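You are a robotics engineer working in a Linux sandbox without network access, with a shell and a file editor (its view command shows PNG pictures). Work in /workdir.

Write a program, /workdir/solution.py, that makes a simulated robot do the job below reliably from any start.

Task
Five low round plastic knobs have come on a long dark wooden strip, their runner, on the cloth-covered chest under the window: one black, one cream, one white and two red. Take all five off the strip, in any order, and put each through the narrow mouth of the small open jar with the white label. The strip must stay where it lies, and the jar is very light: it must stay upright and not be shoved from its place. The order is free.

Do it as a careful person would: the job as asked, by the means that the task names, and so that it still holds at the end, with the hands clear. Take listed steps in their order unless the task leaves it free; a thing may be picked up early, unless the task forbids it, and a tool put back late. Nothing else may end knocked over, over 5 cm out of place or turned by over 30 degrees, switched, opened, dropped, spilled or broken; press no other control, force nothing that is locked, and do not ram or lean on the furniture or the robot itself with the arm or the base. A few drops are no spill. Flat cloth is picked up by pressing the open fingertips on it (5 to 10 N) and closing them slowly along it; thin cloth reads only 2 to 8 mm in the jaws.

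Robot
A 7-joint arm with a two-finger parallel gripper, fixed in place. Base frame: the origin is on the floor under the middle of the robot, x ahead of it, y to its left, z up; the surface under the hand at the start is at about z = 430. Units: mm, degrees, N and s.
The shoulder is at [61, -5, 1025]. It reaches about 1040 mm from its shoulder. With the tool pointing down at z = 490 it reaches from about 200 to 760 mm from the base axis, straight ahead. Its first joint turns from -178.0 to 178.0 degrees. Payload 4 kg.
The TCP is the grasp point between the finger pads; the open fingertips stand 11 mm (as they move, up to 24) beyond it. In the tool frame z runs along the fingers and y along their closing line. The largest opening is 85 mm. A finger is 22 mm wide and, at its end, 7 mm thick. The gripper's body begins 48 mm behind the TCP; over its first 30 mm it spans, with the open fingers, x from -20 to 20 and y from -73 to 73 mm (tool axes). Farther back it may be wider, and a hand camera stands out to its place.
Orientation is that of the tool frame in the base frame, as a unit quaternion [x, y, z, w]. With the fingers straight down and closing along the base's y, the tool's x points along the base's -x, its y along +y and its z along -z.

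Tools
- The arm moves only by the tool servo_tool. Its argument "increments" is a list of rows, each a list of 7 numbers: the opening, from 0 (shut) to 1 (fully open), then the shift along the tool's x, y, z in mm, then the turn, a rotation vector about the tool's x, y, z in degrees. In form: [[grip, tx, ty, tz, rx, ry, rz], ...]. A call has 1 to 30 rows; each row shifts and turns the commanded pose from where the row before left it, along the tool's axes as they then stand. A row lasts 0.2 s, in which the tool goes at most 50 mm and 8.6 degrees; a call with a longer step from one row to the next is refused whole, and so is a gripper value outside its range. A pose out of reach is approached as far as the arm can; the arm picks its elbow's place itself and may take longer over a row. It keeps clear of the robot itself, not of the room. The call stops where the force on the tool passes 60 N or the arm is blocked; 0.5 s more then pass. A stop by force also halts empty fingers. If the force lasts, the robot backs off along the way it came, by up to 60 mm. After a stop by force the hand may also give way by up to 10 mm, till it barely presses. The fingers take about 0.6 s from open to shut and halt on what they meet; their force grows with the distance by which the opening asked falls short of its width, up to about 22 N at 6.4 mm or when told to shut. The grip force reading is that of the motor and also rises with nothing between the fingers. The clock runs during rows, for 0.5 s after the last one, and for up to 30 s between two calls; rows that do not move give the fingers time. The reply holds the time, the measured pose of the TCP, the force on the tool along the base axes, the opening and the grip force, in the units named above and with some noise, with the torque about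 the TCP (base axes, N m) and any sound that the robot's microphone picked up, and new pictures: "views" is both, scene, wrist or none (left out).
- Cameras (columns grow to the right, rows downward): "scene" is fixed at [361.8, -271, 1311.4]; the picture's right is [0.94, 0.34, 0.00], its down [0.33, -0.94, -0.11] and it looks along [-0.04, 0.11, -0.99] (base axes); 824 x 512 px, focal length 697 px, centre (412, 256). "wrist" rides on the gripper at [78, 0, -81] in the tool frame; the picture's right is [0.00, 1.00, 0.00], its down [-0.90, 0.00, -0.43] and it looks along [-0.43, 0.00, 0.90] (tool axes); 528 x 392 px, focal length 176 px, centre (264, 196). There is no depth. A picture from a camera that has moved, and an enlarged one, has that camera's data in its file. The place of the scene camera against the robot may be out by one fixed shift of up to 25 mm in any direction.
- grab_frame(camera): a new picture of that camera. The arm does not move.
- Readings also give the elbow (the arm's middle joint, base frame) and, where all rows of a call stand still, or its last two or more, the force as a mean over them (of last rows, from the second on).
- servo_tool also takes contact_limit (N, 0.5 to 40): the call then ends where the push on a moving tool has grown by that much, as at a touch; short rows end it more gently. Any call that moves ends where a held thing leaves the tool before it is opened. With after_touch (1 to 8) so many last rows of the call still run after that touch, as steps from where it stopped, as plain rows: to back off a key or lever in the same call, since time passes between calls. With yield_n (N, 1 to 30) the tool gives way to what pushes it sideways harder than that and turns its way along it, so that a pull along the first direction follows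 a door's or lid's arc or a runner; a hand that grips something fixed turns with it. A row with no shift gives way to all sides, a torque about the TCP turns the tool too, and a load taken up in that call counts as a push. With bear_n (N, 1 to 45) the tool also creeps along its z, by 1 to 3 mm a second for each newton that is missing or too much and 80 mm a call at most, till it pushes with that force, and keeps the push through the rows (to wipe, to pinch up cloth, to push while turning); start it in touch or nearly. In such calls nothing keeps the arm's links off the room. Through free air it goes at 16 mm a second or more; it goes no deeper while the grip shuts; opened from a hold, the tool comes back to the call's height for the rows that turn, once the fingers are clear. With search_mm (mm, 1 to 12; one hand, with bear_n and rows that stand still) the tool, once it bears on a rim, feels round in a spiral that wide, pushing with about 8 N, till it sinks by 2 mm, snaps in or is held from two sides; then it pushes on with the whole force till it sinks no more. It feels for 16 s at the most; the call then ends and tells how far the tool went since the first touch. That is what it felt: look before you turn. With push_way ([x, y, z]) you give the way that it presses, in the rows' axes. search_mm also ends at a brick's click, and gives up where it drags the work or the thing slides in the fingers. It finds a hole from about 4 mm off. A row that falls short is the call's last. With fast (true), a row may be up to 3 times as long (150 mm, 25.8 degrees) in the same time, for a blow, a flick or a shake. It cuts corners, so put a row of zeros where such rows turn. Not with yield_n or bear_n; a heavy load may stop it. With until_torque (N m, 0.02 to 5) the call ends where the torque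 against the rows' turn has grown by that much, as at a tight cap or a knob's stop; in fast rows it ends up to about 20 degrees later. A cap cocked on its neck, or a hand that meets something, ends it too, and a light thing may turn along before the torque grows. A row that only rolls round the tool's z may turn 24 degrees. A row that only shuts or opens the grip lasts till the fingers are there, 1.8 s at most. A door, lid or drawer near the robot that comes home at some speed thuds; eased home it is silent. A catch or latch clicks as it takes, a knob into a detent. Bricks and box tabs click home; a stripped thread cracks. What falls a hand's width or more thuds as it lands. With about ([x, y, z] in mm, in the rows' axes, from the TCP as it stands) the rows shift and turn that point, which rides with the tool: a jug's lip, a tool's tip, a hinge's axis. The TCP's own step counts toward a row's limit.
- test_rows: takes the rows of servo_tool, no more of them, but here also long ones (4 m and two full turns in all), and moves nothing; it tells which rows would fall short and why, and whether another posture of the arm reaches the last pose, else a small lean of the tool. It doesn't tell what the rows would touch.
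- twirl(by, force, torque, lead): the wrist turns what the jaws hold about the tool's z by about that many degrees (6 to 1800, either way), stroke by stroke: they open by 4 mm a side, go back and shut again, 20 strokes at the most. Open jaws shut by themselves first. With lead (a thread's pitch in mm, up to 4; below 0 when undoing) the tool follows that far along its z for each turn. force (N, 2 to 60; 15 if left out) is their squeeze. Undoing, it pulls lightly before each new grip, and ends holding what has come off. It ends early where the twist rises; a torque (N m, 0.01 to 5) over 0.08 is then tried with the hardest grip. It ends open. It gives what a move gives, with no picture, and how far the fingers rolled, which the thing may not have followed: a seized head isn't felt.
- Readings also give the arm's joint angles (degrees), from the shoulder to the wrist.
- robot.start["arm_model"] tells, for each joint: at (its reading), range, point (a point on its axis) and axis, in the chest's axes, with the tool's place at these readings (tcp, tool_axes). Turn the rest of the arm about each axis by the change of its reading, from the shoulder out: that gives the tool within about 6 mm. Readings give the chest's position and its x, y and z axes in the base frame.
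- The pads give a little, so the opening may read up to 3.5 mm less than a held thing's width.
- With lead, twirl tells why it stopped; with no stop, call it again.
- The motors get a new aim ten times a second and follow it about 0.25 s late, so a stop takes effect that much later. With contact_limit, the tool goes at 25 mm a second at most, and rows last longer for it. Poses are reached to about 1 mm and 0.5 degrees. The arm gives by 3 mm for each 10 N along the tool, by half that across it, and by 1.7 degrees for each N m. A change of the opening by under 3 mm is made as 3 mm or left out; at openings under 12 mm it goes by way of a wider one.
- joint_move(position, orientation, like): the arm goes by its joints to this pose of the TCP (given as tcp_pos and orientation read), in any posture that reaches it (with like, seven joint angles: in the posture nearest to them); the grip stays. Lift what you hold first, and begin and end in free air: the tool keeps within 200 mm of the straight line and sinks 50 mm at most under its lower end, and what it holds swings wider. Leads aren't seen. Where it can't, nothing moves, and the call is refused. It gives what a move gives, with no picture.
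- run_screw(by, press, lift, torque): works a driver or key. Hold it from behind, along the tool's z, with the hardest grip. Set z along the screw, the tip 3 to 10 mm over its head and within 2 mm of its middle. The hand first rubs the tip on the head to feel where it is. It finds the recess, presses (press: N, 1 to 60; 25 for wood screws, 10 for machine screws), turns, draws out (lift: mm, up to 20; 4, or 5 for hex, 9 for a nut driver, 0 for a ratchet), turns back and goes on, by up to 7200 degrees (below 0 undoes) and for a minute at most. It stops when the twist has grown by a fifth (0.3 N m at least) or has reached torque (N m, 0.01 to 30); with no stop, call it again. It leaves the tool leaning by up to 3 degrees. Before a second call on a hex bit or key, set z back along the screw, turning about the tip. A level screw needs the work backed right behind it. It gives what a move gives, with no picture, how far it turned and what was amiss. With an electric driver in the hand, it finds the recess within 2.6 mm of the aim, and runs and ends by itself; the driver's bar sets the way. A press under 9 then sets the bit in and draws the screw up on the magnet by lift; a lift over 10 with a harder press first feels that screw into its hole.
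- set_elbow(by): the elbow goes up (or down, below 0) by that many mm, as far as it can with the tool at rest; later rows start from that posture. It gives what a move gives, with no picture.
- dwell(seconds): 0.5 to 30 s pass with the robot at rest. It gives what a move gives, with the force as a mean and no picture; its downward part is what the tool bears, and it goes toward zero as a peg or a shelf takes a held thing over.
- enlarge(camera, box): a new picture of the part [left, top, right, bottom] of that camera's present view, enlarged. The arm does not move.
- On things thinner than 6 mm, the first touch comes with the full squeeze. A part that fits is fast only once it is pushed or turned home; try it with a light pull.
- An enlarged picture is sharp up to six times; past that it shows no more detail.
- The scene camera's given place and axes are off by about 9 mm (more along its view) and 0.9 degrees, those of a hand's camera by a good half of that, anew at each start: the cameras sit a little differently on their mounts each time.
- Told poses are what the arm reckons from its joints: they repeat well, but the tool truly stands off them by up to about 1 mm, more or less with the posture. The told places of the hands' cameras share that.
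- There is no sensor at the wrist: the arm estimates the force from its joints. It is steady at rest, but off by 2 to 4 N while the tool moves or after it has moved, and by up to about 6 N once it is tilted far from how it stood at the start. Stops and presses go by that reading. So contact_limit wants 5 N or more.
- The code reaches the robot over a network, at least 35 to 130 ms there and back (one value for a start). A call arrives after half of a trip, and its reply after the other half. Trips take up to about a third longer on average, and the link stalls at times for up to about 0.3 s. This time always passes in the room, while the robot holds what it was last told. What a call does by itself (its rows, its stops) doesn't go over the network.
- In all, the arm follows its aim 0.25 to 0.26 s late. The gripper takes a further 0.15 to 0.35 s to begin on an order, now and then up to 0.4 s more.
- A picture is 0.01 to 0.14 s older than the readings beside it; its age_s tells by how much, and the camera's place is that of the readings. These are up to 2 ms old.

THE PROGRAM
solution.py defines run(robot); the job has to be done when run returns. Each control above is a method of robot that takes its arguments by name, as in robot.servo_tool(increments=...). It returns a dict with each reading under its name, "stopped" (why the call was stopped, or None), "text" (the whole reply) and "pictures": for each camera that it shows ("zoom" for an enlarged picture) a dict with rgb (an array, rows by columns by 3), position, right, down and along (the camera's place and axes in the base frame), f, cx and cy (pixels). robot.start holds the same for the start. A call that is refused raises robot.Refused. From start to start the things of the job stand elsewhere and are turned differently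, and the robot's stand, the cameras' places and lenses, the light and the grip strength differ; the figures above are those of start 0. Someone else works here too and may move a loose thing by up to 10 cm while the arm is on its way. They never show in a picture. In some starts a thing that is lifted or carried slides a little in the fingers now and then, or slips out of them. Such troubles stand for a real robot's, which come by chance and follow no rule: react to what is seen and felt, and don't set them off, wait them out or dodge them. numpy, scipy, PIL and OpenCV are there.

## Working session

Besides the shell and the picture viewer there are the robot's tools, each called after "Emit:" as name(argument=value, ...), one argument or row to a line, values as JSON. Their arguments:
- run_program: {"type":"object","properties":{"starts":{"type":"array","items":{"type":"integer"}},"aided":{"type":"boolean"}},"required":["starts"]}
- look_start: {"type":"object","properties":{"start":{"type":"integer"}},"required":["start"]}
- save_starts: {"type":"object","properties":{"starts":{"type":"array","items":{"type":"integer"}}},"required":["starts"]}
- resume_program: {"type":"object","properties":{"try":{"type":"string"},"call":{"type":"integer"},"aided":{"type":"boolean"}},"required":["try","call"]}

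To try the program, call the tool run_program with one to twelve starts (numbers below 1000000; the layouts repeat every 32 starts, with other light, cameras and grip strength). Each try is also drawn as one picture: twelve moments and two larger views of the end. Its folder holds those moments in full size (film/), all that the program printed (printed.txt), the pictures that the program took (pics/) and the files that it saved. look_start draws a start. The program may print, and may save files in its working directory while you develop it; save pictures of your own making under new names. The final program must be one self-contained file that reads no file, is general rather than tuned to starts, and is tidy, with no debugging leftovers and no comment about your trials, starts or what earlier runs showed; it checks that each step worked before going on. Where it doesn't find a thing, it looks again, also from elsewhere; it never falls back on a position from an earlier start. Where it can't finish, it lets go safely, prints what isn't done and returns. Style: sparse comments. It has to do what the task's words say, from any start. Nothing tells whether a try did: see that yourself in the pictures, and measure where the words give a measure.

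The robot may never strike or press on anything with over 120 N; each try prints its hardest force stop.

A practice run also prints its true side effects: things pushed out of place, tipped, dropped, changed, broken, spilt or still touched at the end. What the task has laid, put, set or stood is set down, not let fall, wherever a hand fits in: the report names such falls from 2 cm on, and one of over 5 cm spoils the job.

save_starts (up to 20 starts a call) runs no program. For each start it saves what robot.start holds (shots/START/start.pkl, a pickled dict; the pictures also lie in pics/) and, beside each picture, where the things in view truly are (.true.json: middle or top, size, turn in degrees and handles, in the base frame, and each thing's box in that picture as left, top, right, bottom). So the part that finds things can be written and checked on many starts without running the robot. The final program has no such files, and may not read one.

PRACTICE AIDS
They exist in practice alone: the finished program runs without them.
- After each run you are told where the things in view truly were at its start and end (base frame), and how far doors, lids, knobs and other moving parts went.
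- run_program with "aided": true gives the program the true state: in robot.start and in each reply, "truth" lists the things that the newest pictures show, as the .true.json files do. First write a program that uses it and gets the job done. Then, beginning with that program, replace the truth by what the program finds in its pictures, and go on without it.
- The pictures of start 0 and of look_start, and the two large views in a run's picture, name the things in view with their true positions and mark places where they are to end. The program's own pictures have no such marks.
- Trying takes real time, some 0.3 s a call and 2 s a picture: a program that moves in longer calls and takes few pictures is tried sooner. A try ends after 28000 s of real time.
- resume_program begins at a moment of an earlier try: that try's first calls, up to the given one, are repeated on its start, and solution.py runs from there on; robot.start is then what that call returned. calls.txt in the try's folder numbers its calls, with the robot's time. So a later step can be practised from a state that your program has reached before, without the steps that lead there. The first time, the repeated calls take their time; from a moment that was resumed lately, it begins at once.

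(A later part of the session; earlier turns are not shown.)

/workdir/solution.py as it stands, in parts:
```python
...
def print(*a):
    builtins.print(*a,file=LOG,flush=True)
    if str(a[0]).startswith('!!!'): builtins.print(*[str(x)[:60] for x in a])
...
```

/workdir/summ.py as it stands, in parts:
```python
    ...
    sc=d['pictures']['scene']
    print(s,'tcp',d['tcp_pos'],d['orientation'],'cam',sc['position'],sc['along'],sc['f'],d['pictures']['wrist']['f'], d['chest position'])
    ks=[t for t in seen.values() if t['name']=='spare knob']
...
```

Emit:
run_program(
  starts=[1,11,13,14,15,16,17,18],
  aided=true,
)

```text
start 1: the program ran to its end; ended at 93 s after 91 calls; force stops 0; side effects: none; picture: runs/007_start1/film.png
truly, at the start (base frame, mm): spare knob middle [467.0, -162.0, 449.0], turned -45.0 degrees; small jar middle [446.0, -343.0, 473.0], turned -134.0 degrees; spare knob middle [433.0, -196.0, 449.0], turned -45.0 degrees; spare knob middle [400.0, -230.0, 449.0], turned -45.0 degrees; spare knob middle [366.0, -264.0, 449.0], turned -45.0 degrees; spare knob middle [332.0, -298.0, 449.0], turned -45.0 degrees; laptop space bar middle [249.0, -539.0, 743.0], slid to -0.0 (shut 0.0, open 2.0); laptop middle [229.0, -584.0, 743.0], turned -153.0 degrees; laptop enter key middle [142.0, -643.0, 758.0], slid to -0.0 (shut 0.0, open 2.0); laptop record key middle [299.0, -575.0, 761.0], slid to -0.0 (shut 0.0, open 2.0); laptop stand middle [242.0, -650.0, 602.0], turned -153.0 degrees; effects board middle [280.0, -657.0, 500.0], turned -153.0 degrees; padded sleeve middle [272.0, -641.0, 449.0], turned -153.0 degrees; effects board down footswitch middle [438.0, -492.0, 510.0], slid to -0.0 (shut 0.0, open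 3.0); effects cable middle [459.0, -615.0, 567.0]; effects board tone knob middle [474.0, -590.0, 520.0], turned to 150.0 degrees (shut 0.0, open 300.0)
truly, at the end (base frame, mm): spare knob middle [450.0, -358.0, 458.0], turned 71.0 degrees; small jar middle [446.0, -343.0, 473.0], turned -134.0 degrees; spare knob middle [443.0, -329.0, 448.0], turned -66.0 degrees; spare knob middle [430.0, -340.0, 448.0], turned -131.0 degrees; spare knob middle [450.0, -355.0, 441.0], turned -7.0 degrees; spare knob middle [457.0, -337.0, 441.0], turned -34.0 degrees; dry fingerboard middle [400.0, -230.0, 436.0], turned -135.0 degrees; mouse mat middle [640.0, -209.0, 440.0], turned -118.0 degrees; coiled string middle [548.0, -411.0, 433.0], turned -135.0 degrees; effects board down footswitch middle [438.0, -492.0, 510.0], slid to -0.0 (shut 0.0, open 3.0); music stand middle [728.0, -263.0, 692.0], turned -116.0 degrees; small jar lid middle [531.0, -488.0, 439.0], turned -134.0 degrees; computer mouse middle [691.0, -235.0, 452.0], turned -100.0 degrees; effects board up footswitch middle [353.0, -535.0, 510.0], slid to -0.0 (shut 0.0, open 3.0); manuscript book middle [680.0, -239.0, 743.0], turned -116.0 degrees; effects board drive knob middle [503.0, -580.0, 521.0], turned to 150.0 degrees (shut 0.0, open 300.0)
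truly, parts that move: laptop space bar slides from 0 (shut) to 2 (open) mm: -0 at the start, -0 to -0 on the way, -0 at the end; laptop enter key slides from 0 (shut) to 2 (open) mm: -0 at the start, -0 to -0 on the way, -0 at the end; laptop record key slides from 0 (shut) to 2 (open) mm: -0 at the start, -0 to -0 on the way, -0 at the end; effects board down footswitch slides from 0 (shut) to 3 (open) mm: -0 at the start, -0 to -0 on the way, -0 at the end; effects board tone knob turns from 0 (shut) to 300 (open) degrees: 150 at the start, 150 to 150 on the way, 150 at the end; effects board up footswitch slides from 0 (shut) to 3 (open) mm: -0 at the start, -0 to -0 on the way, -0 at the end; effects board drive knob turns from 0 (shut) to 300 (open) degrees: 150 at the start, 150 to 150 on the way, 150 at the end; effects board rhythm footswitch slides from 0 (shut) to 3 (open) mm: -0 at the start, -0 to -0 on the way, -0 at the end
!!! KNOB MOVED [ 433. -196.  449.] [ 467. -162.  449.]

start 11: the program ran to its end; ended at 90 s after 90 calls; force stops 0; side effects: none; picture: runs/007_start11/film.png
truly, at the start (base frame, mm): spare knob middle [467.0, -162.0, 449.0], turned -45.0 degrees; small jar middle [446.0, -343.0, 473.0], turned -134.0 degrees; spare knob middle [433.0, -196.0, 449.0], turned -45.0 degrees; spare knob middle [400.0, -230.0, 449.0], turned -45.0 degrees; spare knob middle [366.0, -264.0, 449.0], turned -45.0 degrees; spare knob middle [332.0, -298.0, 449.0], turned -45.0 degrees; manuscript book middle [680.0, -239.0, 743.0], turned -116.0 degrees; green amp power switch middle [713.0, 239.0, 543.0], turned to 12.0 degrees (shut -12.0, open 12.0); hygrometer middle [724.0, 2.0, 496.0], turned -127.0 degrees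; green amp master knob middle [723.0, 282.0, 542.0], turned to 90.0 degrees (shut 0.0, open 300.0); green amp notch knob middle [733.0, 314.0, 542.0], turned to 0.0 degrees (shut 0.0, open 300.0); music stand middle [728.0, -263.0, 692.0], turned -116.0 degrees; green amp reverb knob middle [744.0, 347.0, 542.0], turned to 90.0 degrees (shut 0.0, open 300.0); green amp chorus knob middle [754.0, 379.0, 542.0], turned to 0.0 degrees (shut 0.0, open 300.0)
truly, at the end (base frame, mm): spare knob middle [435.0, -344.0, 457.0], turned -23.0 degrees; small jar middle [446.0, -343.0, 473.0], turned -135.0 degrees; spare knob middle [448.0, -328.0, 443.0], turned -39.0 degrees; spare knob middle [450.0, -358.0, 448.0], turned 43.0 degrees; spare knob middle [434.0, -348.0, 441.0], turned -27.0 degrees; spare knob middle [458.0, -340.0, 441.0], turned -50.0 degrees; dry fingerboard middle [400.0, -230.0, 436.0], turned -135.0 degrees; mouse mat middle [640.0, -209.0, 440.0], turned -118.0 degrees; coiled string middle [548.0, -412.0, 433.0], turned -135.0 degrees; music stand middle [728.0, -263.0, 692.0], turned -116.0 degrees; computer mouse middle [691.0, -235.0, 452.0], turned -100.0 degrees; effects board up footswitch middle [353.0, -535.0, 510.0], slid to -0.0 (shut 0.0, open 3.0); manuscript book middle [680.0, -239.0, 743.0], turned -116.0 degrees; effects board drive knob middle [503.0, -580.0, 521.0], turned to 150.0 degrees (shut 0.0, open 300.0); tape measure middle [643.0, -493.0, 447.0], turned -115.0 degrees; effects board rhythm footswitch middle [268.0, -578.0, 510.0], slid to -0.0 (shut 0.0, open 3.0)
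truly, parts that move: green amp power switch turns from -12 (shut) to 12 (open) degrees: 12 at the start, 12 to 12 on the way, 12 at the end; green amp master knob turns from 0 (shut) to 300 (open) degrees: 90 at the start, 90 to 90 on the way, 90 at the end; green amp notch knob turns from 0 (shut) to 300 (open) degrees: 0 at the start, 0 to 0 on the way, 0 at the end; green amp reverb knob turns from 0 (shut) to 300 (open) degrees: 90 at the start, 90 to 90 on the way, 90 at the end; green amp chorus knob turns from 0 (shut) to 300 (open) degrees: 0 at the start, 0 to 0 on the way, 0 at the end; effects board up footswitch slides from 0 (shut) to 3 (open) mm: -0 at the start, -0 to -0 on the way, -0 at the end; effects board drive knob turns from 0 (shut) to 300 (open) degrees: 150 at the start, 150 to 150 on the way, 150 at the end; effects board depth knob turns from 0 (shut) to 300 (open) degrees: 150 at the start, 150 to 150 on the way, 150 at the end
!!! KNOB MOVED [ 400. -230.  449.] [ 433. -196.  449.]

start 13: the program ran to its end; ended at 93 s after 86 calls; force stops 0; side effects: none; picture: runs/007_start13/film.png
truly, at the start (base frame, mm): spare knob middle [538.0, -162.0, 449.0], turned -45.0 degrees; small jar middle [517.0, -343.0, 473.0], turned -134.0 degrees; spare knob middle [504.0, -196.0, 449.0], turned -45.0 degrees; spare knob middle [470.0, -230.0, 449.0], turned -45.0 degrees; spare knob middle [436.0, -264.0, 449.0], turned -45.0 degrees; spare knob middle [402.0, -298.0, 449.0], turned -45.0 degrees; laptop space bar middle [320.0, -539.0, 743.0], slid to -0.0 (shut 0.0, open 2.0); laptop record key middle [370.0, -575.0, 761.0], slid to -0.0 (shut 0.0, open 2.0); laptop middle [300.0, -584.0, 743.0], turned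 -153.0 degrees; laptop lid middle [382.0, -747.0, 916.0], turned to 134.1 degrees (shut 0.0, open 136.0); laptop stand middle [313.0, -650.0, 602.0], turned -153.0 degrees; effects board up footswitch middle [424.0, -535.0, 510.0], slid to -0.0 (shut 0.0, open 3.0); effects cable middle [529.0, -615.0, 567.0]; effects board down footswitch middle [508.0, -492.0, 510.0], slid to -0.0 (shut 0.0, open 3.0); effects board depth knob middle [460.0, -634.0, 520.0], turned to 150.0 degrees (shut 0.0, open 300.0); effects board rate knob middle [489.0, -623.0, 521.0], turned to 150.0 degrees (shut 0.0, open 300.0)
truly, at the end (base frame, mm): spare knob middle [528.0, -355.0, 458.0], turned -63.0 degrees; small jar middle [516.0, -343.0, 473.0], turned -134.0 degrees; spare knob middle [515.0, -359.0, 445.0], turned -57.0 degrees; spare knob middle [515.0, -327.0, 448.0], turned -11.0 degrees; spare knob middle [501.0, -340.0, 443.0], turned -154.0 degrees; spare knob middle [529.0, -342.0, 441.0], turned -40.0 degrees; dry fingerboard middle [470.0, -230.0, 436.0], turned -135.0 degrees; mouse mat middle [711.0, -209.0, 440.0], turned -118.0 degrees; coiled string middle [618.0, -412.0, 433.0], turned -135.0 degrees; effects board down footswitch middle [508.0, -492.0, 510.0], slid to -0.0 (shut 0.0, open 3.0); music stand middle [799.0, -263.0, 692.0], turned -116.0 degrees; small jar lid middle [601.0, -488.0, 439.0], turned -134.0 degrees; computer mouse middle [762.0, -235.0, 452.0], turned -100.0 degrees; effects board up footswitch middle [424.0, -535.0, 510.0], slid to -0.0 (shut 0.0, open 3.0); manuscript book middle [750.0, -239.0, 743.0], turned -116.0 degrees; effects board drive knob middle [574.0, -580.0, 521.0], turned to 150.0 degrees (shut 0.0, open 300.0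)
truly, parts that move: laptop space bar slides from 0 (shut) to 2 (open) mm: -0 at the start, -0 to -0 on the way, -0 at the end; laptop record key slides from 0 (shut) to 2 (open) mm: -0 at the start, -0 to -0 on the way, -0 at the end; laptop lid turns from 0 (shut) to 136 (open) degrees: 134.1 at the start, 134.1 to 134.1 on the way, 134.1 at the end; effects board up footswitch slides from 0 (shut) to 3 (open) mm: -0 at the start, -0 to -0 on the way, -0 at the end; effects board down footswitch slides from 0 (shut) to 3 (open) mm: -0 at the start, -0 to -0 on the way, -0 at the end; effects board depth knob turns from 0 (shut) to 300 (open) degrees: 150 at the start, 150 to 150 on the way, 150 at the end; effects board rate knob turns from 0 (shut) to 300 (open) degrees: 150 at the start, 150 to 150 on the way, 150 at the end; effects board drive knob turns from 0 (shut) to 300 (open) degrees: 150 at the start, 150 to 150 on the way, 150 at the end

start 14: the program ran to its end; ended at 90 s after 91 calls; force stops 0; side effects: none; picture: runs/007_start14/film.png
truly, at the start (base frame, mm): spare knob middle [538.0, -91.0, 449.0], turned -45.0 degrees; small jar middle [517.0, -272.0, 473.0], turned -134.0 degrees; spare knob middle [504.0, -125.0, 449.0], turned -45.0 degrees; spare knob middle [470.0, -159.0, 449.0], turned -45.0 degrees; spare knob middle [436.0, -193.0, 449.0], turned -45.0 degrees; spare knob middle [402.0, -227.0, 449.0], turned -45.0 degrees; manuscript book middle [750.0, -168.0, 743.0], turned -116.0 degrees; music stand middle [799.0, -192.0, 692.0], turned -116.0 degrees; mouse mat middle [711.0, -139.0, 440.0], turned -118.0 degrees; computer mouse middle [762.0, -165.0, 452.0], turned -100.0 degrees; dry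 fingerboard middle [470.0, -159.0, 436.0], turned -135.0 degrees; laptop record key middle [370.0, -504.0, 761.0], slid to -0.0 (shut 0.0, open 2.0); effects board down footswitch middle [508.0, -421.0, 510.0], slid to -0.0 (shut 0.0, open 3.0); laptop space bar middle [320.0, -468.0, 743.0], slid to -0.0 (shut 0.0, open 2.0); coiled string middle [619.0, -340.0, 432.0], turned -135.0 degrees
truly, at the end (base frame, mm): spare knob middle [521.0, -274.0, 460.0], turned -47.0 degrees; small jar middle [517.0, -272.0, 473.0], turned -135.0 degrees; spare knob middle [525.0, -259.0, 448.0], turned 6.0 degrees; spare knob middle [502.0, -266.0, 443.0], turned -154.0 degrees; spare knob middle [529.0, -276.0, 441.0], turned -115.0 degrees; spare knob middle [511.0, -284.0, 443.0], turned 9.0 degrees; dry fingerboard middle [470.0, -159.0, 436.0], turned -135.0 degrees; mouse mat middle [711.0, -139.0, 440.0], turned -118.0 degrees; coiled string middle [618.0, -341.0, 433.0], turned -135.0 degrees; effects board down footswitch middle [508.0, -421.0, 510.0], slid to -0.0 (shut 0.0, open 3.0); music stand middle [799.0, -192.0, 692.0], turned -116.0 degrees; small jar lid middle [601.0, -418.0, 439.0], turned -134.0 degrees; computer mouse middle [762.0, -165.0, 452.0], turned -100.0 degrees; effects board up footswitch middle [424.0, -464.0, 510.0], slid to -0.0 (shut 0.0, open 3.0); manuscript book middle [750.0, -168.0, 743.0], turned -116.0 degrees; effects board drive knob middle [574.0, -510.0, 521.0], turned to 150.0 degrees (shut 0.0, open 300.0)
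truly, parts that move: laptop record key slides from 0 (shut) to 2 (open) mm: -0 at the start, -0 to -0 on the way, -0 at the end; effects board down footswitch slides from 0 (shut) to 3 (open) mm: -0 at the start, -0 to -0 on the way, -0 at the end; laptop space bar slides from 0 (shut) to 2 (open) mm: -0 at the start, -0 to -0 on the way, -0 at the end; effects board up footswitch slides from 0 (shut) to 3 (open) mm: -0 at the start, -0 to -0 on the way, -0 at the end; effects board drive knob turns from 0 (shut) to 300 (open) degrees: 150 at the start, 150 to 150 on the way, 150 at the end; effects board tone knob turns from 0 (shut) to 300 (open) degrees: 150 at the start, 150 to 150 on the way, 150 at the end; effects board level knob turns from 0 (shut) to 300 (open) degrees: 150 at the start, 150 to 150 on the way, 150 at the end; effects board depth knob turns from 0 (shut) to 300 (open) degrees: 150 at the start, 150 to 150 on the way, 150 at the end
!!! KNOB MOVED [ 436. -193.  449.] [ 422. -220.  449.]

start 15: the program ran to its end; ended at 88 s after 91 calls; force stops 0; side effects: none; picture: runs/007_start15/film.png
truly, at the start (base frame, mm): spare knob middle [467.0, -162.0, 449.0], turned -45.0 degrees; small jar middle [446.0, -343.0, 473.0], turned -134.0 degrees; spare knob middle [433.0, -196.0, 449.0], turned -45.0 degrees; spare knob middle [400.0, -230.0, 449.0], turned -45.0 degrees; spare knob middle [366.0, -264.0, 449.0], turned -45.0 degrees; spare knob middle [332.0, -298.0, 449.0], turned -45.0 degrees; manuscript book middle [680.0, -239.0, 743.0], turned -116.0 degrees; music stand middle [728.0, -263.0, 692.0], turned -116.0 degrees; hygrometer middle [724.0, 2.0, 496.0], turned -127.0 degrees; green amp power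 switch middle [713.0, 239.0, 543.0], turned to 12.0 degrees (shut -12.0, open 12.0); mouse mat middle [640.0, -209.0, 440.0], turned -118.0 degrees; dry fingerboard middle [400.0, -230.0, 436.0], turned -135.0 degrees; green amp master knob middle [723.0, 282.0, 542.0], turned to 90.0 degrees (shut 0.0, open 300.0); computer mouse middle [691.0, -235.0, 452.0], turned -100.0 degrees
truly, at the end (base frame, mm): spare knob middle [435.0, -332.0, 454.0], turned 153.0 degrees; small jar middle [446.0, -343.0, 473.0], turned -134.0 degrees; spare knob middle [443.0, -354.0, 456.0], turned -132.0 degrees; spare knob middle [458.0, -340.0, 456.0], turned -34.0 degrees; spare knob middle [453.0, -343.0, 441.0], turned -78.0 degrees; spare knob middle [433.0, -345.0, 441.0], turned 9.0 degrees; dry fingerboard middle [400.0, -230.0, 436.0], turned -135.0 degrees; mouse mat middle [640.0, -209.0, 440.0], turned -118.0 degrees; coiled string middle [548.0, -412.0, 433.0], turned -135.0 degrees; effects board down footswitch middle [438.0, -492.0, 510.0], slid to -0.0 (shut 0.0, open 3.0); music stand middle [728.0, -263.0, 692.0], turned -116.0 degrees; small jar lid middle [531.0, -488.0, 439.0], turned -134.0 degrees; computer mouse middle [691.0, -235.0, 452.0], turned -100.0 degrees; effects board up footswitch middle [353.0, -535.0, 510.0], slid to -0.0 (shut 0.0, open 3.0); tape measure middle [643.0, -493.0, 447.0], turned -115.0 degrees; effects board mix knob middle [365.0, -651.0, 521.0], turned to 150.0 degrees (shut 0.0, open 300.0)
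truly, parts that move: green amp power switch turns from -12 (shut) to 12 (open) degrees: 12 at the start, 12 to 12 on the way, 12 at the end; green amp master knob turns from 0 (shut) to 300 (open) degrees: 90 at the start, 90 to 90 on the way, 90 at the end; effects board down footswitch slides from 0 (shut) to 3 (open) mm: -0 at the start, -0 to -0 on the way, -0 at the end; effects board up footswitch slides from 0 (shut) to 3 (open) mm: -0 at the start, -0 to -0 on the way, -0 at the end; effects board mix knob turns from 0 (shut) to 300 (open) degrees: 150 at the start, 150 to 150 on the way, 150 at the end; effects board time knob turns from 0 (shut) to 300 (open) degrees: 150 at the start, 150 to 150 on the way, 150 at the end
!!! KNOB MOVED [ 366. -264.  449.] [ 339. -279.  449.]

start 16: the program ran to its end; ended at 99 s after 91 calls; force stops 0; side effects: none; picture: runs/007_start16/film.png
truly, at the start (base frame, mm): spare knob middle [503.0, -197.0, 449.0], turned -45.0 degrees; small jar middle [481.0, -379.0, 473.0], turned -134.0 degrees; spare knob middle [469.0, -231.0, 449.0], turned -45.0 degrees; spare knob middle [435.0, -265.0, 449.0], turned -45.0 degrees; spare knob middle [401.0, -299.0, 449.0], turned -45.0 degrees; spare knob middle [367.0, -333.0, 449.0], turned -45.0 degrees; laptop space bar middle [285.0, -574.0, 743.0], slid to -0.0 (shut 0.0, open 2.0); laptop middle [265.0, -620.0, 743.0], turned -153.0 degrees; effects board up footswitch middle [388.0, -570.0, 510.0], slid to -0.0 (shut 0.0, open 3.0); laptop stand middle [278.0, -685.0, 602.0], turned -153.0 degrees; effects board down footswitch middle [473.0, -527.0, 510.0], slid to -0.0 (shut 0.0, open 3.0); effects board depth knob middle [425.0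, -669.0, 520.0], turned to 150.0 degrees (shut 0.0, open 300.0); effects board middle [316.0, -692.0, 500.0], turned -153.0 degrees; effects cable middle [494.0, -650.0, 567.0]; effects board rate knob middle [454.0, -659.0, 521.0], turned to 150.0 degrees (shut 0.0, open 300.0); padded sleeve middle [308.0, -676.0, 449.0], turned -153.0 degrees
truly, at the end (base frame, mm): spare knob middle [473.0, -368.0, 457.0], turned -47.0 degrees; small jar middle [481.0, -379.0, 473.0], turned -134.0 degrees; spare knob middle [469.0, -376.0, 442.0], turned 32.0 degrees; spare knob middle [477.0, -391.0, 443.0], turned -21.0 degrees; spare knob middle [492.0, -380.0, 443.0], turned -2.0 degrees; spare knob middle [485.0, -366.0, 441.0], turned -36.0 degrees; dry fingerboard middle [435.0, -265.0, 436.0], turned -135.0 degrees; mouse mat middle [676.0, -245.0, 440.0], turned -118.0 degrees; coiled string middle [583.0, -447.0, 433.0], turned -135.0 degrees; effects board down footswitch middle [473.0, -527.0, 510.0], slid to -0.0 (shut 0.0, open 3.0); music stand middle [763.0, -298.0, 692.0], turned -116.0 degrees; computer mouse middle [726.0, -271.0, 452.0], turned -100.0 degrees; effects board up footswitch middle [388.0, -570.0, 510.0], slid to -0.0 (shut 0.0, open 3.0); effects board tone knob middle [510.0, -626.0, 520.0], turned to 150.0 degrees (shut 0.0, open 300.0); tape measure middle [679.0, -528.0, 447.0], turned -115.0 degrees; effects board level knob middle [485.0, -643.0, 521.0], turned to 150.0 degrees (shut 0.0, open 300.0)
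truly, parts that move: laptop space bar slides from 0 (shut) to 2 (open) mm: -0 at the start, -0 to -0 on the way, -0 at the end; effects board up footswitch slides from 0 (shut) to 3 (open) mm: -0 at the start, -0 to -0 on the way, -0 at the end; effects board down footswitch slides from 0 (shut) to 3 (open) mm: -0 at the start, -0 to -0 on the way, -0 at the end; effects board depth knob turns from 0 (shut) to 300 (open) degrees: 150 at the start, 150 to 150 on the way, 150 at the end; effects board rate knob turns from 0 (shut) to 300 (open) degrees: 150 at the start, 150 to 150 on the way, 150 at the end; effects board tone knob turns from 0 (shut) to 300 (open) degrees: 150 at the start, 150 to 150 on the way, 150 at the end; effects board level knob turns from 0 (shut) to 300 (open) degrees: 150 at the start, 150 to 150 on the way, 150 at the end; effects board drive knob turns from 0 (shut) to 300 (open) degrees: 150 at the start, 150 to 150 on the way, 150 at the end
!!! KNOB MOVED [ 401. -299.  449.] [ 377. -334.  449.]

start 17: the program ran to its end; ended at 93 s after 86 calls; force stops 0; side effects: none; picture: runs/007_start17/film.png
truly, at the start (base frame, mm): spare knob middle [538.0, -162.0, 449.0], turned -45.0 degrees; small jar middle [517.0, -343.0, 473.0], turned -134.0 degrees; spare knob middle [504.0, -196.0, 449.0], turned -45.0 degrees; spare knob middle [470.0, -230.0, 449.0], turned -45.0 degrees; spare knob middle [436.0, -264.0, 449.0], turned -45.0 degrees; spare knob middle [402.0, -298.0, 449.0], turned -45.0 degrees; hygrometer middle [795.0, 2.0, 496.0], turned -127.0 degrees; manuscript book middle [750.0, -239.0, 743.0], turned -116.0 degrees; green amp reverb knob middle [815.0, 347.0, 542.0], turned to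 90.0 degrees (shut 0.0, open 300.0); music stand middle [799.0, -263.0, 692.0], turned -116.0 degrees; green amp chorus knob middle [825.0, 379.0, 542.0], turned to 0.0 degrees (shut 0.0, open 300.0)
truly, at the end (base frame, mm): spare knob middle [516.0, -327.0, 446.0], turned 35.0 degrees; small jar middle [517.0, -343.0, 473.0], turned -134.0 degrees; spare knob middle [517.0, -355.0, 456.0], turned -37.0 degrees; spare knob middle [504.0, -343.0, 443.0], turned -173.0 degrees; spare knob middle [528.0, -339.0, 443.0], turned 77.0 degrees; spare knob middle [520.0, -355.0, 441.0], turned -41.0 degrees; dry fingerboard middle [470.0, -230.0, 436.0], turned -135.0 degrees; mouse mat middle [711.0, -209.0, 440.0], turned -118.0 degrees; coiled string middle [618.0, -411.0, 433.0], turned -135.0 degrees; effects board down footswitch middle [508.0, -492.0, 510.0], slid to -0.0 (shut 0.0, open 3.0); music stand middle [799.0, -263.0, 692.0], turned -116.0 degrees; small jar lid middle [601.0, -488.0, 439.0], turned -134.0 degrees; computer mouse middle [762.0, -235.0, 452.0], turned -100.0 degrees; effects board up footswitch middle [424.0, -535.0, 510.0], slid to -0.0 (shut 0.0, open 3.0); manuscript book middle [750.0, -239.0, 743.0], turned -116.0 degrees; effects board drive knob middle [574.0, -580.0, 521.0], turned to 150.0 degrees (shut 0.0, open 300.0)
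truly, parts that move: green amp reverb knob turns from 0 (shut) to 300 (open) degrees: 90 at the start, 90 to 90 on the way, 90 at the end; green amp chorus knob turns from 0 (shut) to 300 (open) degrees: 0 at the start, 0 to 0 on the way, 0 at the end; laptop space bar slides from 0 (shut) to 2 (open) mm: -0 at the start, -0 to -0 on the way, -0 at the end; laptop record key slides from 0 (shut) to 2 (open) mm: -0 at the start, -0 to -0 on the way, -0 at the end; effects board down footswitch slides from 0 (shut) to 3 (open) mm: -0 at the start, -0 to -0 on the way, -0 at the end; effects board drive knob turns from 0 (shut) to 300 (open) degrees: 150 at the start, 150 to 150 on the way, 150 at the end; effects board up footswitch slides from 0 (shut) to 3 (open) mm: -0 at the start, -0 to -0 on the way, -0 at the end; effects board mix knob turns from 0 (shut) to 300 (open) degrees: 150 at the start, 150 to 150 on the way, 150 at the end

start 18: the program ran to its end; ended at 85 s after 86 calls; force stops 0; side effects: none; picture: runs/007_start18/film.png
truly, at the start (base frame, mm): spare knob middle [538.0, -91.0, 449.0], turned -45.0 degrees; small jar middle [517.0, -273.0, 473.0], turned -134.0 degrees; spare knob middle [504.0, -125.0, 449.0], turned -45.0 degrees; spare knob middle [470.0, -159.0, 449.0], turned -45.0 degrees; spare knob middle [436.0, -193.0, 449.0], turned -45.0 degrees; spare knob middle [402.0, -227.0, 449.0], turned -45.0 degrees; laptop space bar middle [320.0, -468.0, 743.0], slid to -0.0 (shut 0.0, open 2.0); laptop middle [300.0, -514.0, 743.0], turned -153.0 degrees; laptop record key middle [370.0, -504.0, 761.0], slid to -0.0 (shut 0.0, open 2.0); effects board up footswitch middle [424.0, -464.0, 510.0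], slid to -0.0 (shut 0.0, open 3.0); laptop stand middle [313.0, -579.0, 602.0], turned -153.0 degrees; effects board down footswitch middle [508.0, -421.0, 510.0], slid to -0.0 (shut 0.0, open 3.0); effects board middle [351.0, -586.0, 500.0], turned -153.0 degrees; effects board depth knob middle [460.0, -563.0, 520.0], turned to 150.0 degrees (shut 0.0, open 300.0); effects cable middle [529.0, -544.0, 567.0]; padded sleeve middle [343.0, -570.0, 449.0], turned -153.0 degrees
truly, at the end (base frame, mm): spare knob middle [519.0, -266.0, 462.0], turned -58.0 degrees; small jar middle [517.0, -273.0, 473.0], turned -134.0 degrees; spare knob middle [502.0, -267.0, 444.0], turned 68.0 degrees; spare knob middle [531.0, -277.0, 448.0], turned -26.0 degrees; spare knob middle [521.0, -257.0, 443.0], turned 53.0 degrees; spare knob middle [515.0, -285.0, 441.0], turned -43.0 degrees; dry fingerboard middle [470.0, -159.0, 436.0], turned -135.0 degrees; mouse mat middle [711.0, -139.0, 440.0], turned -118.0 degrees; coiled string middle [618.0, -341.0, 433.0], turned -135.0 degrees; effects board down footswitch middle [508.0, -421.0, 510.0], slid to -0.0 (shut 0.0, open 3.0); music stand middle [799.0, -192.0, 692.0], turned -116.0 degrees; computer mouse middle [762.0, -165.0, 452.0], turned -100.0 degrees; effects board up footswitch middle [424.0, -464.0, 510.0], slid to -0.0 (shut 0.0, open 3.0); manuscript book middle [750.0, -169.0, 743.0], turned -116.0 degrees; effects board drive knob middle [574.0, -510.0, 521.0], turned to 150.0 degrees (shut 0.0, open 300.0); tape measure middle [714.0, -422.0, 447.0], turned -115.0 degrees
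truly, parts that move: laptop space bar slides from 0 (shut) to 2 (open) mm: -0 at the start, -0 to -0 on the way, -0 at the end; laptop record key slides from 0 (shut) to 2 (open) mm: -0 at the start, -0 to -0 on the way, -0 at the end; effects board up footswitch slides from 0 (shut) to 3 (open) mm: -0 at the start, -0 to -0 on the way, -0 at the end; effects board down footswitch slides from 0 (shut) to 3 (open) mm: -0 at the start, -0 to -0 on the way, -0 at the end; effects board depth knob turns from 0 (shut) to 300 (open) degrees: 150 at the start, 150 to 150 on the way, 150 at the end; effects board rate knob turns from 0 (shut) to 300 (open) degrees: 150 at the start, 150 to 150 on the way, 150 at the end; effects board drive knob turns from 0 (shut) to 300 (open) degrees: 150 at the start, 150 to 150 on the way, 150 at the end; effects board rhythm footswitch slides from 0 (shut) to 3 (open) mm: -0 at the start, -0 to -0 on the way, -0 at the end
```

```bash
cd /workdir; for s in 1 11 14 15 16; do echo == $s; grep -A4 MOVED runs/007_start$s/log.txt | grep -E "MOVED|knobs" | cut -c1-250; done; grep -h -E "^held|543\.\]" runs/007*/log.txt | sed -E 's/.*gap ([0-9.]+).*/gap \1/' | paste - - | awk '{print}' | cut -c1-90 | awk '{print $4,$5,$8,$10}' | sort | uniq -c | sort -k5 | head -50; grep -h -i -E "sound|hear" runs/007*/log.txt | sort | uniq -c | head -5
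cat > lib.py <<'E'
import pickle,glob,numpy as np,cv2
def load(d): return pickle.load(open(d+'/log.pkl','rb'))
def sheet(ims,out,cols,W=400,labels=None):
    o=[]
    for i,im in enumerate(ims):
        im=np.ascontiguousarray(np.clip(im,0,255).astype(np.uint8))
        if im.ndim==2: im=np.dstack([im]*3)
        im=im[:,:,::-1]; s=W/im.shape[1]
        im=cv2.resize(im,(W,int(im.shape[0]*s)),interpolation=cv2.INTER_AREA if s<1 else cv2.INTER_CUBIC)
        if labels: cv2.putText(im,str(labels[i]),(4,14),0,0.45,(0,255,0),1)
        o.append(im)
    H=max(i.shape[0] for i in o); o=[np.pad(i,((0,H-i.shape[0]),(0,0),(0,0))) for i in o]
    while len(o)%cols: o.append(np.zeros_like(o[0]))
    cv2.imwrite(out,np.vstack([np.hstack(o[i:i+cols]) for i in range(0,len(o),cols)]))
E
python3 - <<'E'
from lib import *
ims=[];lab=[]
for d in ['runs/007_start%d'%s for s in (1,11,14,15,16)]:
    L=load(d)
    for tag in ('open','survey','jar'):
        e=[x for x in L if x['tag']==tag][0]; ims.append(e['pic']['rgb']); lab.append(d[-7:]+tag)
    w=[x for x in L if x['tag']=='hover']
    i=[i for i in range(len(w)-1) if len([t for t in w[i]['truth'] if t['name']=='spare knob'])>=0]
    ims.append(w[1]['pic']['rgb']); lab.append('hover')
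sheet(ims,'v/a.jpg',4,400,lab)
E
```

```text
== 1
!!! KNOB MOVED [ 433. -196.  449.] [ 467. -162.  449.]
knobs [([467.0, -162.0, 449.0], 0), ([382.0, -238.0, 449.0], 0), ([430.0, -340.0, 448.0], 46), ([448.0, -356.0, 441.0], 180), ([457.0, -337.0, 441.0], 0)]
== 11
!!! KNOB MOVED [ 400. -230.  449.] [ 433. -196.  449.]
knobs [([467.0, -162.0, 449.0], 0), ([433.0, -196.0, 449.0], 0), ([365.0, -276.0, 449.0], 0), ([434.0, -348.0, 441.0], 0), ([458.0, -342.0, 441.0], 0)]
== 14
!!! KNOB MOVED [ 436. -193.  449.] [ 422. -220.  449.]
knobs [([538.0, -91.0, 449.0], 0), ([504.0, -125.0, 449.0], 0), ([470.0, -159.0, 449.0], 0), ([422.0, -220.0, 449.0], 0), ([507.0, -277.0, 443.0], 110)]
== 15
!!! KNOB MOVED [ 366. -264.  449.] [ 339. -279.  449.]
knobs [([467.0, -162.0, 449.0], 0), ([433.0, -196.0, 449.0], 0), ([400.0, -230.0, 449.0], 0), ([339.0, -279.0, 449.0], 0), ([441.0, -342.0, 441.0], 0)]
== 16
!!! KNOB MOVED [ 401. -299.  449.] [ 377. -334.  449.]
knobs [([503.0, -197.0, 449.0], 0), ([469.0, -231.0, 449.0], 0), ([435.0, -265.0, 449.0], 0), ([377.0, -334.0, 449.0], 0), ([481.0, -379.0, 441.0], 0)]
      1 550.0], 0)] 575.0] 14.9
      1 552.0], 1)] 576.4] 15.1
      1 553.0], 0)] 576.1] 15.1
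      1 552.0], 1)] 576.0] 15.2
      1 553.0], 0)] 575.9] 15.5
      1 554.0], 0)] 575.6] 15.5
      1 554.0], 0)] 575.8] 15.5
      1 554.0], 0)] 576.3] 15.5
      1 552.0], 1)] 575.2] 15.6
      1 553.0], 0)] 574.6] 15.6
      1 553.0], 0)] 574.7] 15.6
      1 553.0], 0)] 574.8] 15.6
      1 553.0], 0)] 575.0] 15.6
      1 553.0], 0)] 575.1] 15.6
      1 553.0], 0)] 575.5] 15.6
      1 553.0], 0)] 575.6] 15.6
      1 553.0], 0)] 575.9] 15.6
      1 553.0], 0)] 576.3] 15.6
      1 553.0], 1)] 574.5] 15.6
      1 554.0], 0)] 575.2] 15.6
      1 554.0], 0)] 575.3] 15.6
      1 554.0], 0)] 575.4] 15.6
      1 554.0], 0)] 575.6] 15.6
      1 554.0], 0)] 575.8] 15.6
      1 554.0], 0)] 576.4] 15.6
      1 554.0], 0)] 576.6] 15.6
      1 554.0], 0)] 576.9] 15.6
      2 553.0], 0)] 575.3] 15.6
      1 553.0], 0)] 574.2] 15.7
      1 553.0], 0)] 575.0] 15.7
      1 553.0], 0)] 575.2] 15.7
      1 553.0], 0)] 575.4] 15.7
      1 553.0], 0)] 575.8] 15.7
      1 554.0], 0)] 576.1] 15.7
      2 554.0], 0)] 576.8] 15.7
      1 554.0], 0)] 574.7] 15.9
      1 553.0], 0)] 574.4] 16.0
      1 554.0], 0)] 574.8] 16.1
```

View /workdir/v/a.jpg

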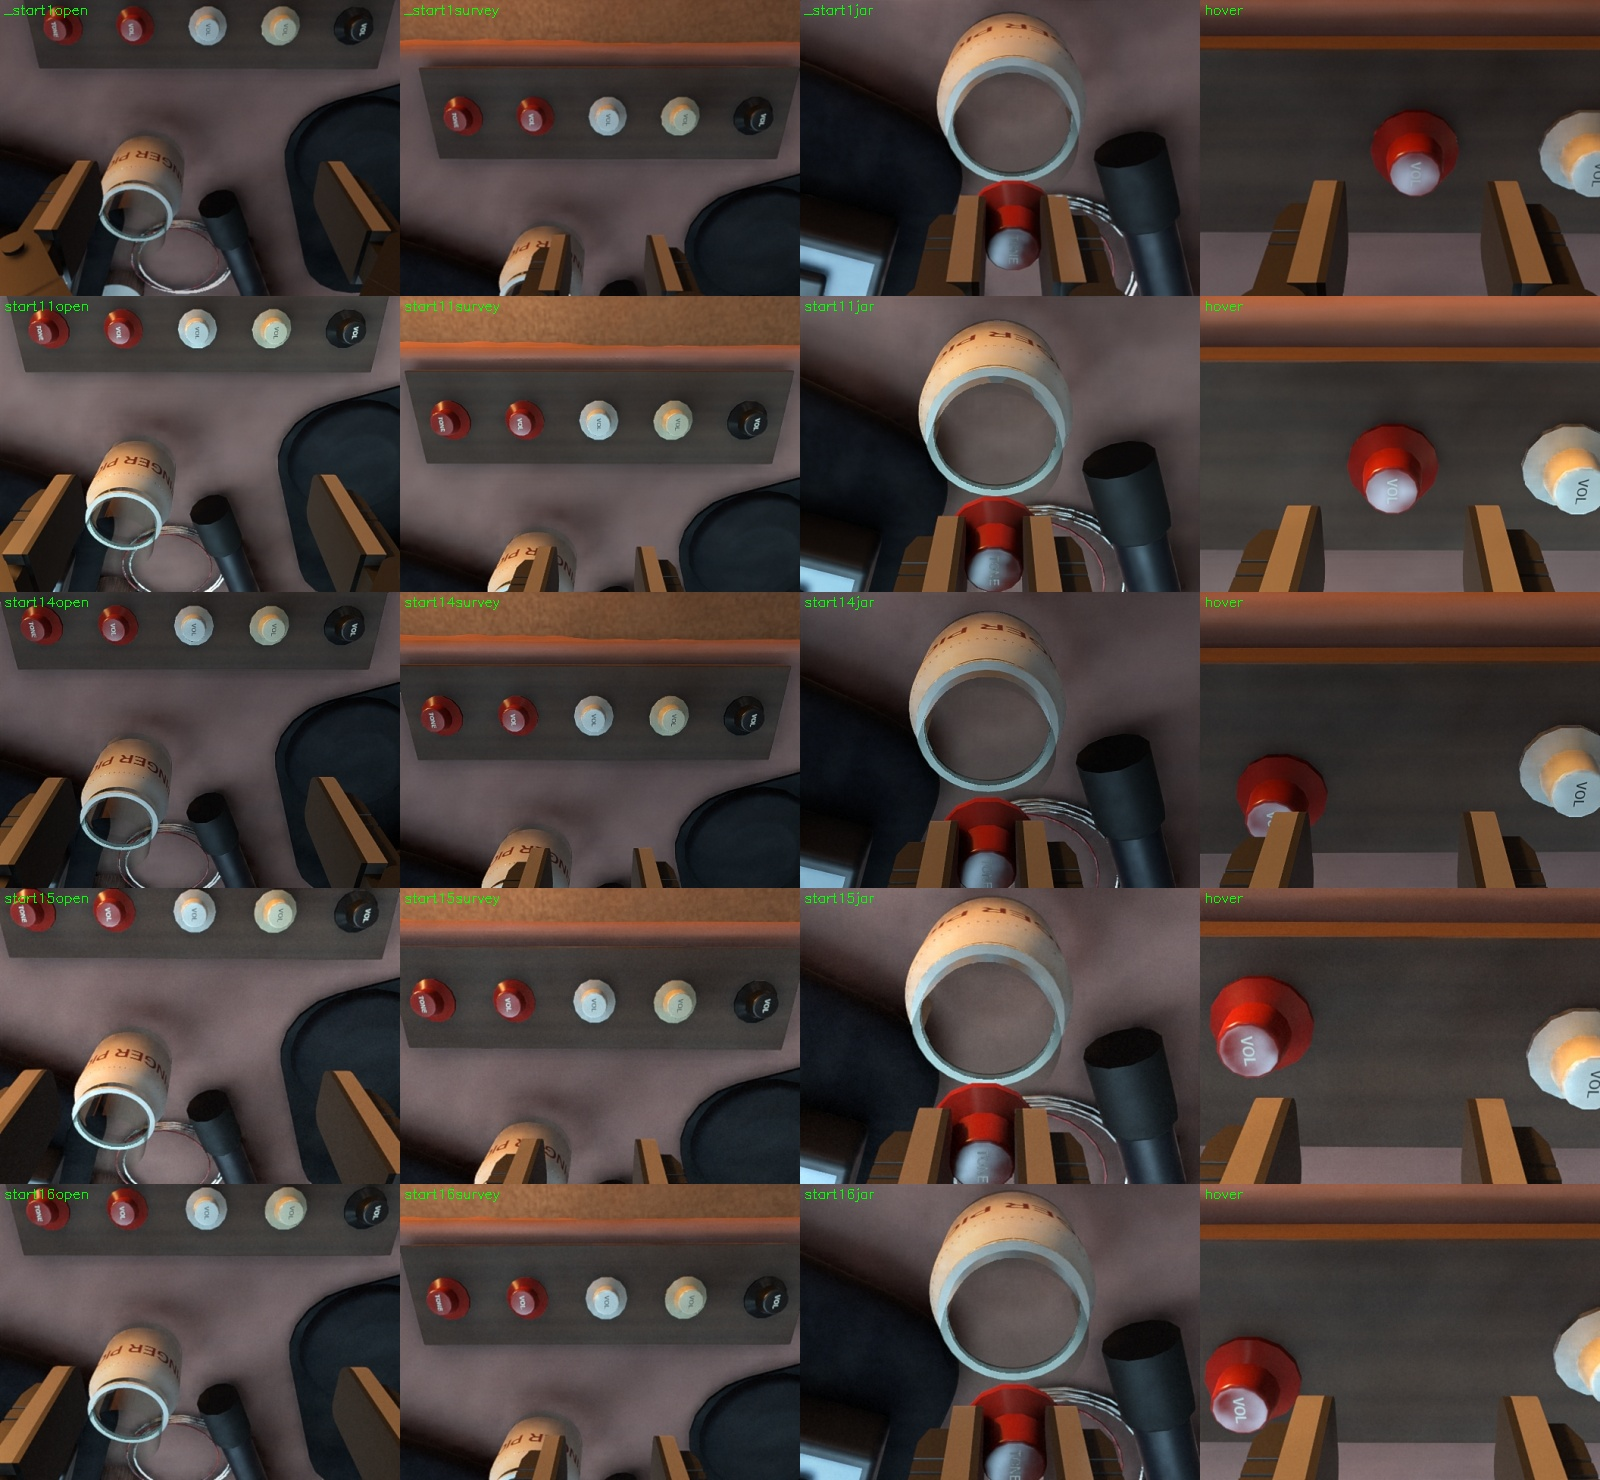

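```bash
cd /workdir; cat > vis0.py <<'E'
import numpy as np, cv2
from scipy.spatial.transform import Rotation as Rot
from scipy.optimize import least_squares
from scipy.ndimage import map_coordinates
class View:
    def __init__(s,pic,fix=np.zeros(6)):
        s.pic=pic; s.rgb=pic['rgb']; s.f=pic['f']; s.c=np.array([pic['cx'],pic['cy']])-.5
        s.set(fix)
        s.L=cv2.GaussianBlur(np.log(s.rgb.astype(np.float32)+10),(0,0),0.8)
    def set(s,fix):
        A=np.array([s.pic[k] for k in('right','down','along')],float)
        s.pos=np.array(s.pic['position'])+fix[:3]@A
        s.A=Rot.from_rotvec(fix[3:],degrees=True).as_matrix()@A
        return s
    def project(s,P):
        q=(P-s.pos)@s.A.T
        return s.f*q[...,:2]/q[...,2:]+s.c
    def edges(s,P,T,reach,sign=0):
        u=s.project(P); t=s.project(P+.01*T)-u; t/=np.linalg.norm(t,axis=1)[:,None]
        n=np.c_[t[:,1],-t[:,0]]
        d=np.arange(-reach,reach+.1,.25)
        def samp(o):
            q=u[:,None]+n[:,None]*(d+o)[None,:,None]
            return np.stack([map_coordinates(s.L[...,c],[q[...,1],q[...,0]],order=1,mode='nearest') for c in range(3)],-1)
        g=samp(.75)-samp(-.75)
        m=np.linalg.norm(g,axis=-1) if sign==0 else sign*g.sum(-1)
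        i=m.argmax(1); ok=(i>0)&(i<len(d)-1)&(u>3).all(1)&(u<np.array(s.rgb.shape[1::-1])-4).all(1)&(m.max(1)>.04)
        return u+n*d[i][:,None],n,ok
def circle(c,r,n=48):
    a=np.linspace(0,2*np.pi,n,endpoint=False)
    return np.array(c)+r*np.c_[np.cos(a),np.sin(a),0*a],np.c_[-np.sin(a),np.cos(a),0*a]
def seg(a,b,n):
    a=np.array(a,float);b=np.array(b,float);t=np.linspace(.1,.9,n)[:,None]
    return a+(b-a)*t,np.tile((b-a)/np.linalg.norm(b-a),(n,1))
def toolpose(e): return np.array(e['tcp']),Rot.from_quat(e['q']).as_matrix()
def tipz(g): return 11+np.sqrt(57.5**2-(g/2-5.7)**2)-44
E
python3 - <<'E'
from lib import *; from vis0 import *
L=load('runs/007_start14')
for d in sorted(glob.glob('runs/007*'))[:3]:
  for e in load(d)[:2]:
    p,R=toolpose(e); v=View(e['pic']); print(((v.pos-p)@R).round(2),(v.A@R).round(3).ravel(),v.f,v.c)
ims=[]
for d in ('runs/007_start14','runs/007_start15'):
  L=load(d)
  for tag in ('open','hover'):
    e=[x for x in L if x['tag']==tag][0]; im=e['pic']['rgb']
    ims.append((im[180:392].astype(float)/255)**.6*255)
sheet(ims,'v/a.jpg',1,1400)
E
```

```text
[ 76.67  -0.75 -81.52] [ 0.     1.    -0.    -0.903  0.    -0.43  -0.43   0.     0.903] 351.6 [263.5 251.5]
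[ 76.82  -0.67 -81.87] [-0.001  1.    -0.001 -0.902 -0.002 -0.431 -0.431  0.001  0.902] 421.9 [263.5 158.3]
[ 7.609e+01 -4.000e-02 -8.166e+01] [-0.002  1.    -0.001 -0.903 -0.002 -0.43  -0.43   0.     0.903] 351.6 [263.5 251.5]
[ 7.602e+01  5.000e-02 -8.160e+01] [-0.     1.     0.001 -0.903  0.    -0.43  -0.43  -0.001  0.903] 421.9 [263.5 158.3]
[ 76.86  -0.96 -81.5 ] [-0.     1.    -0.    -0.902 -0.    -0.431 -0.431  0.     0.902] 351.6 [263.5 251.5]
[ 76.58  -0.9  -81.9 ] [-0.002  1.    -0.    -0.902 -0.002 -0.431 -0.431 -0.001  0.902] 421.9 [263.5 158.3]
```

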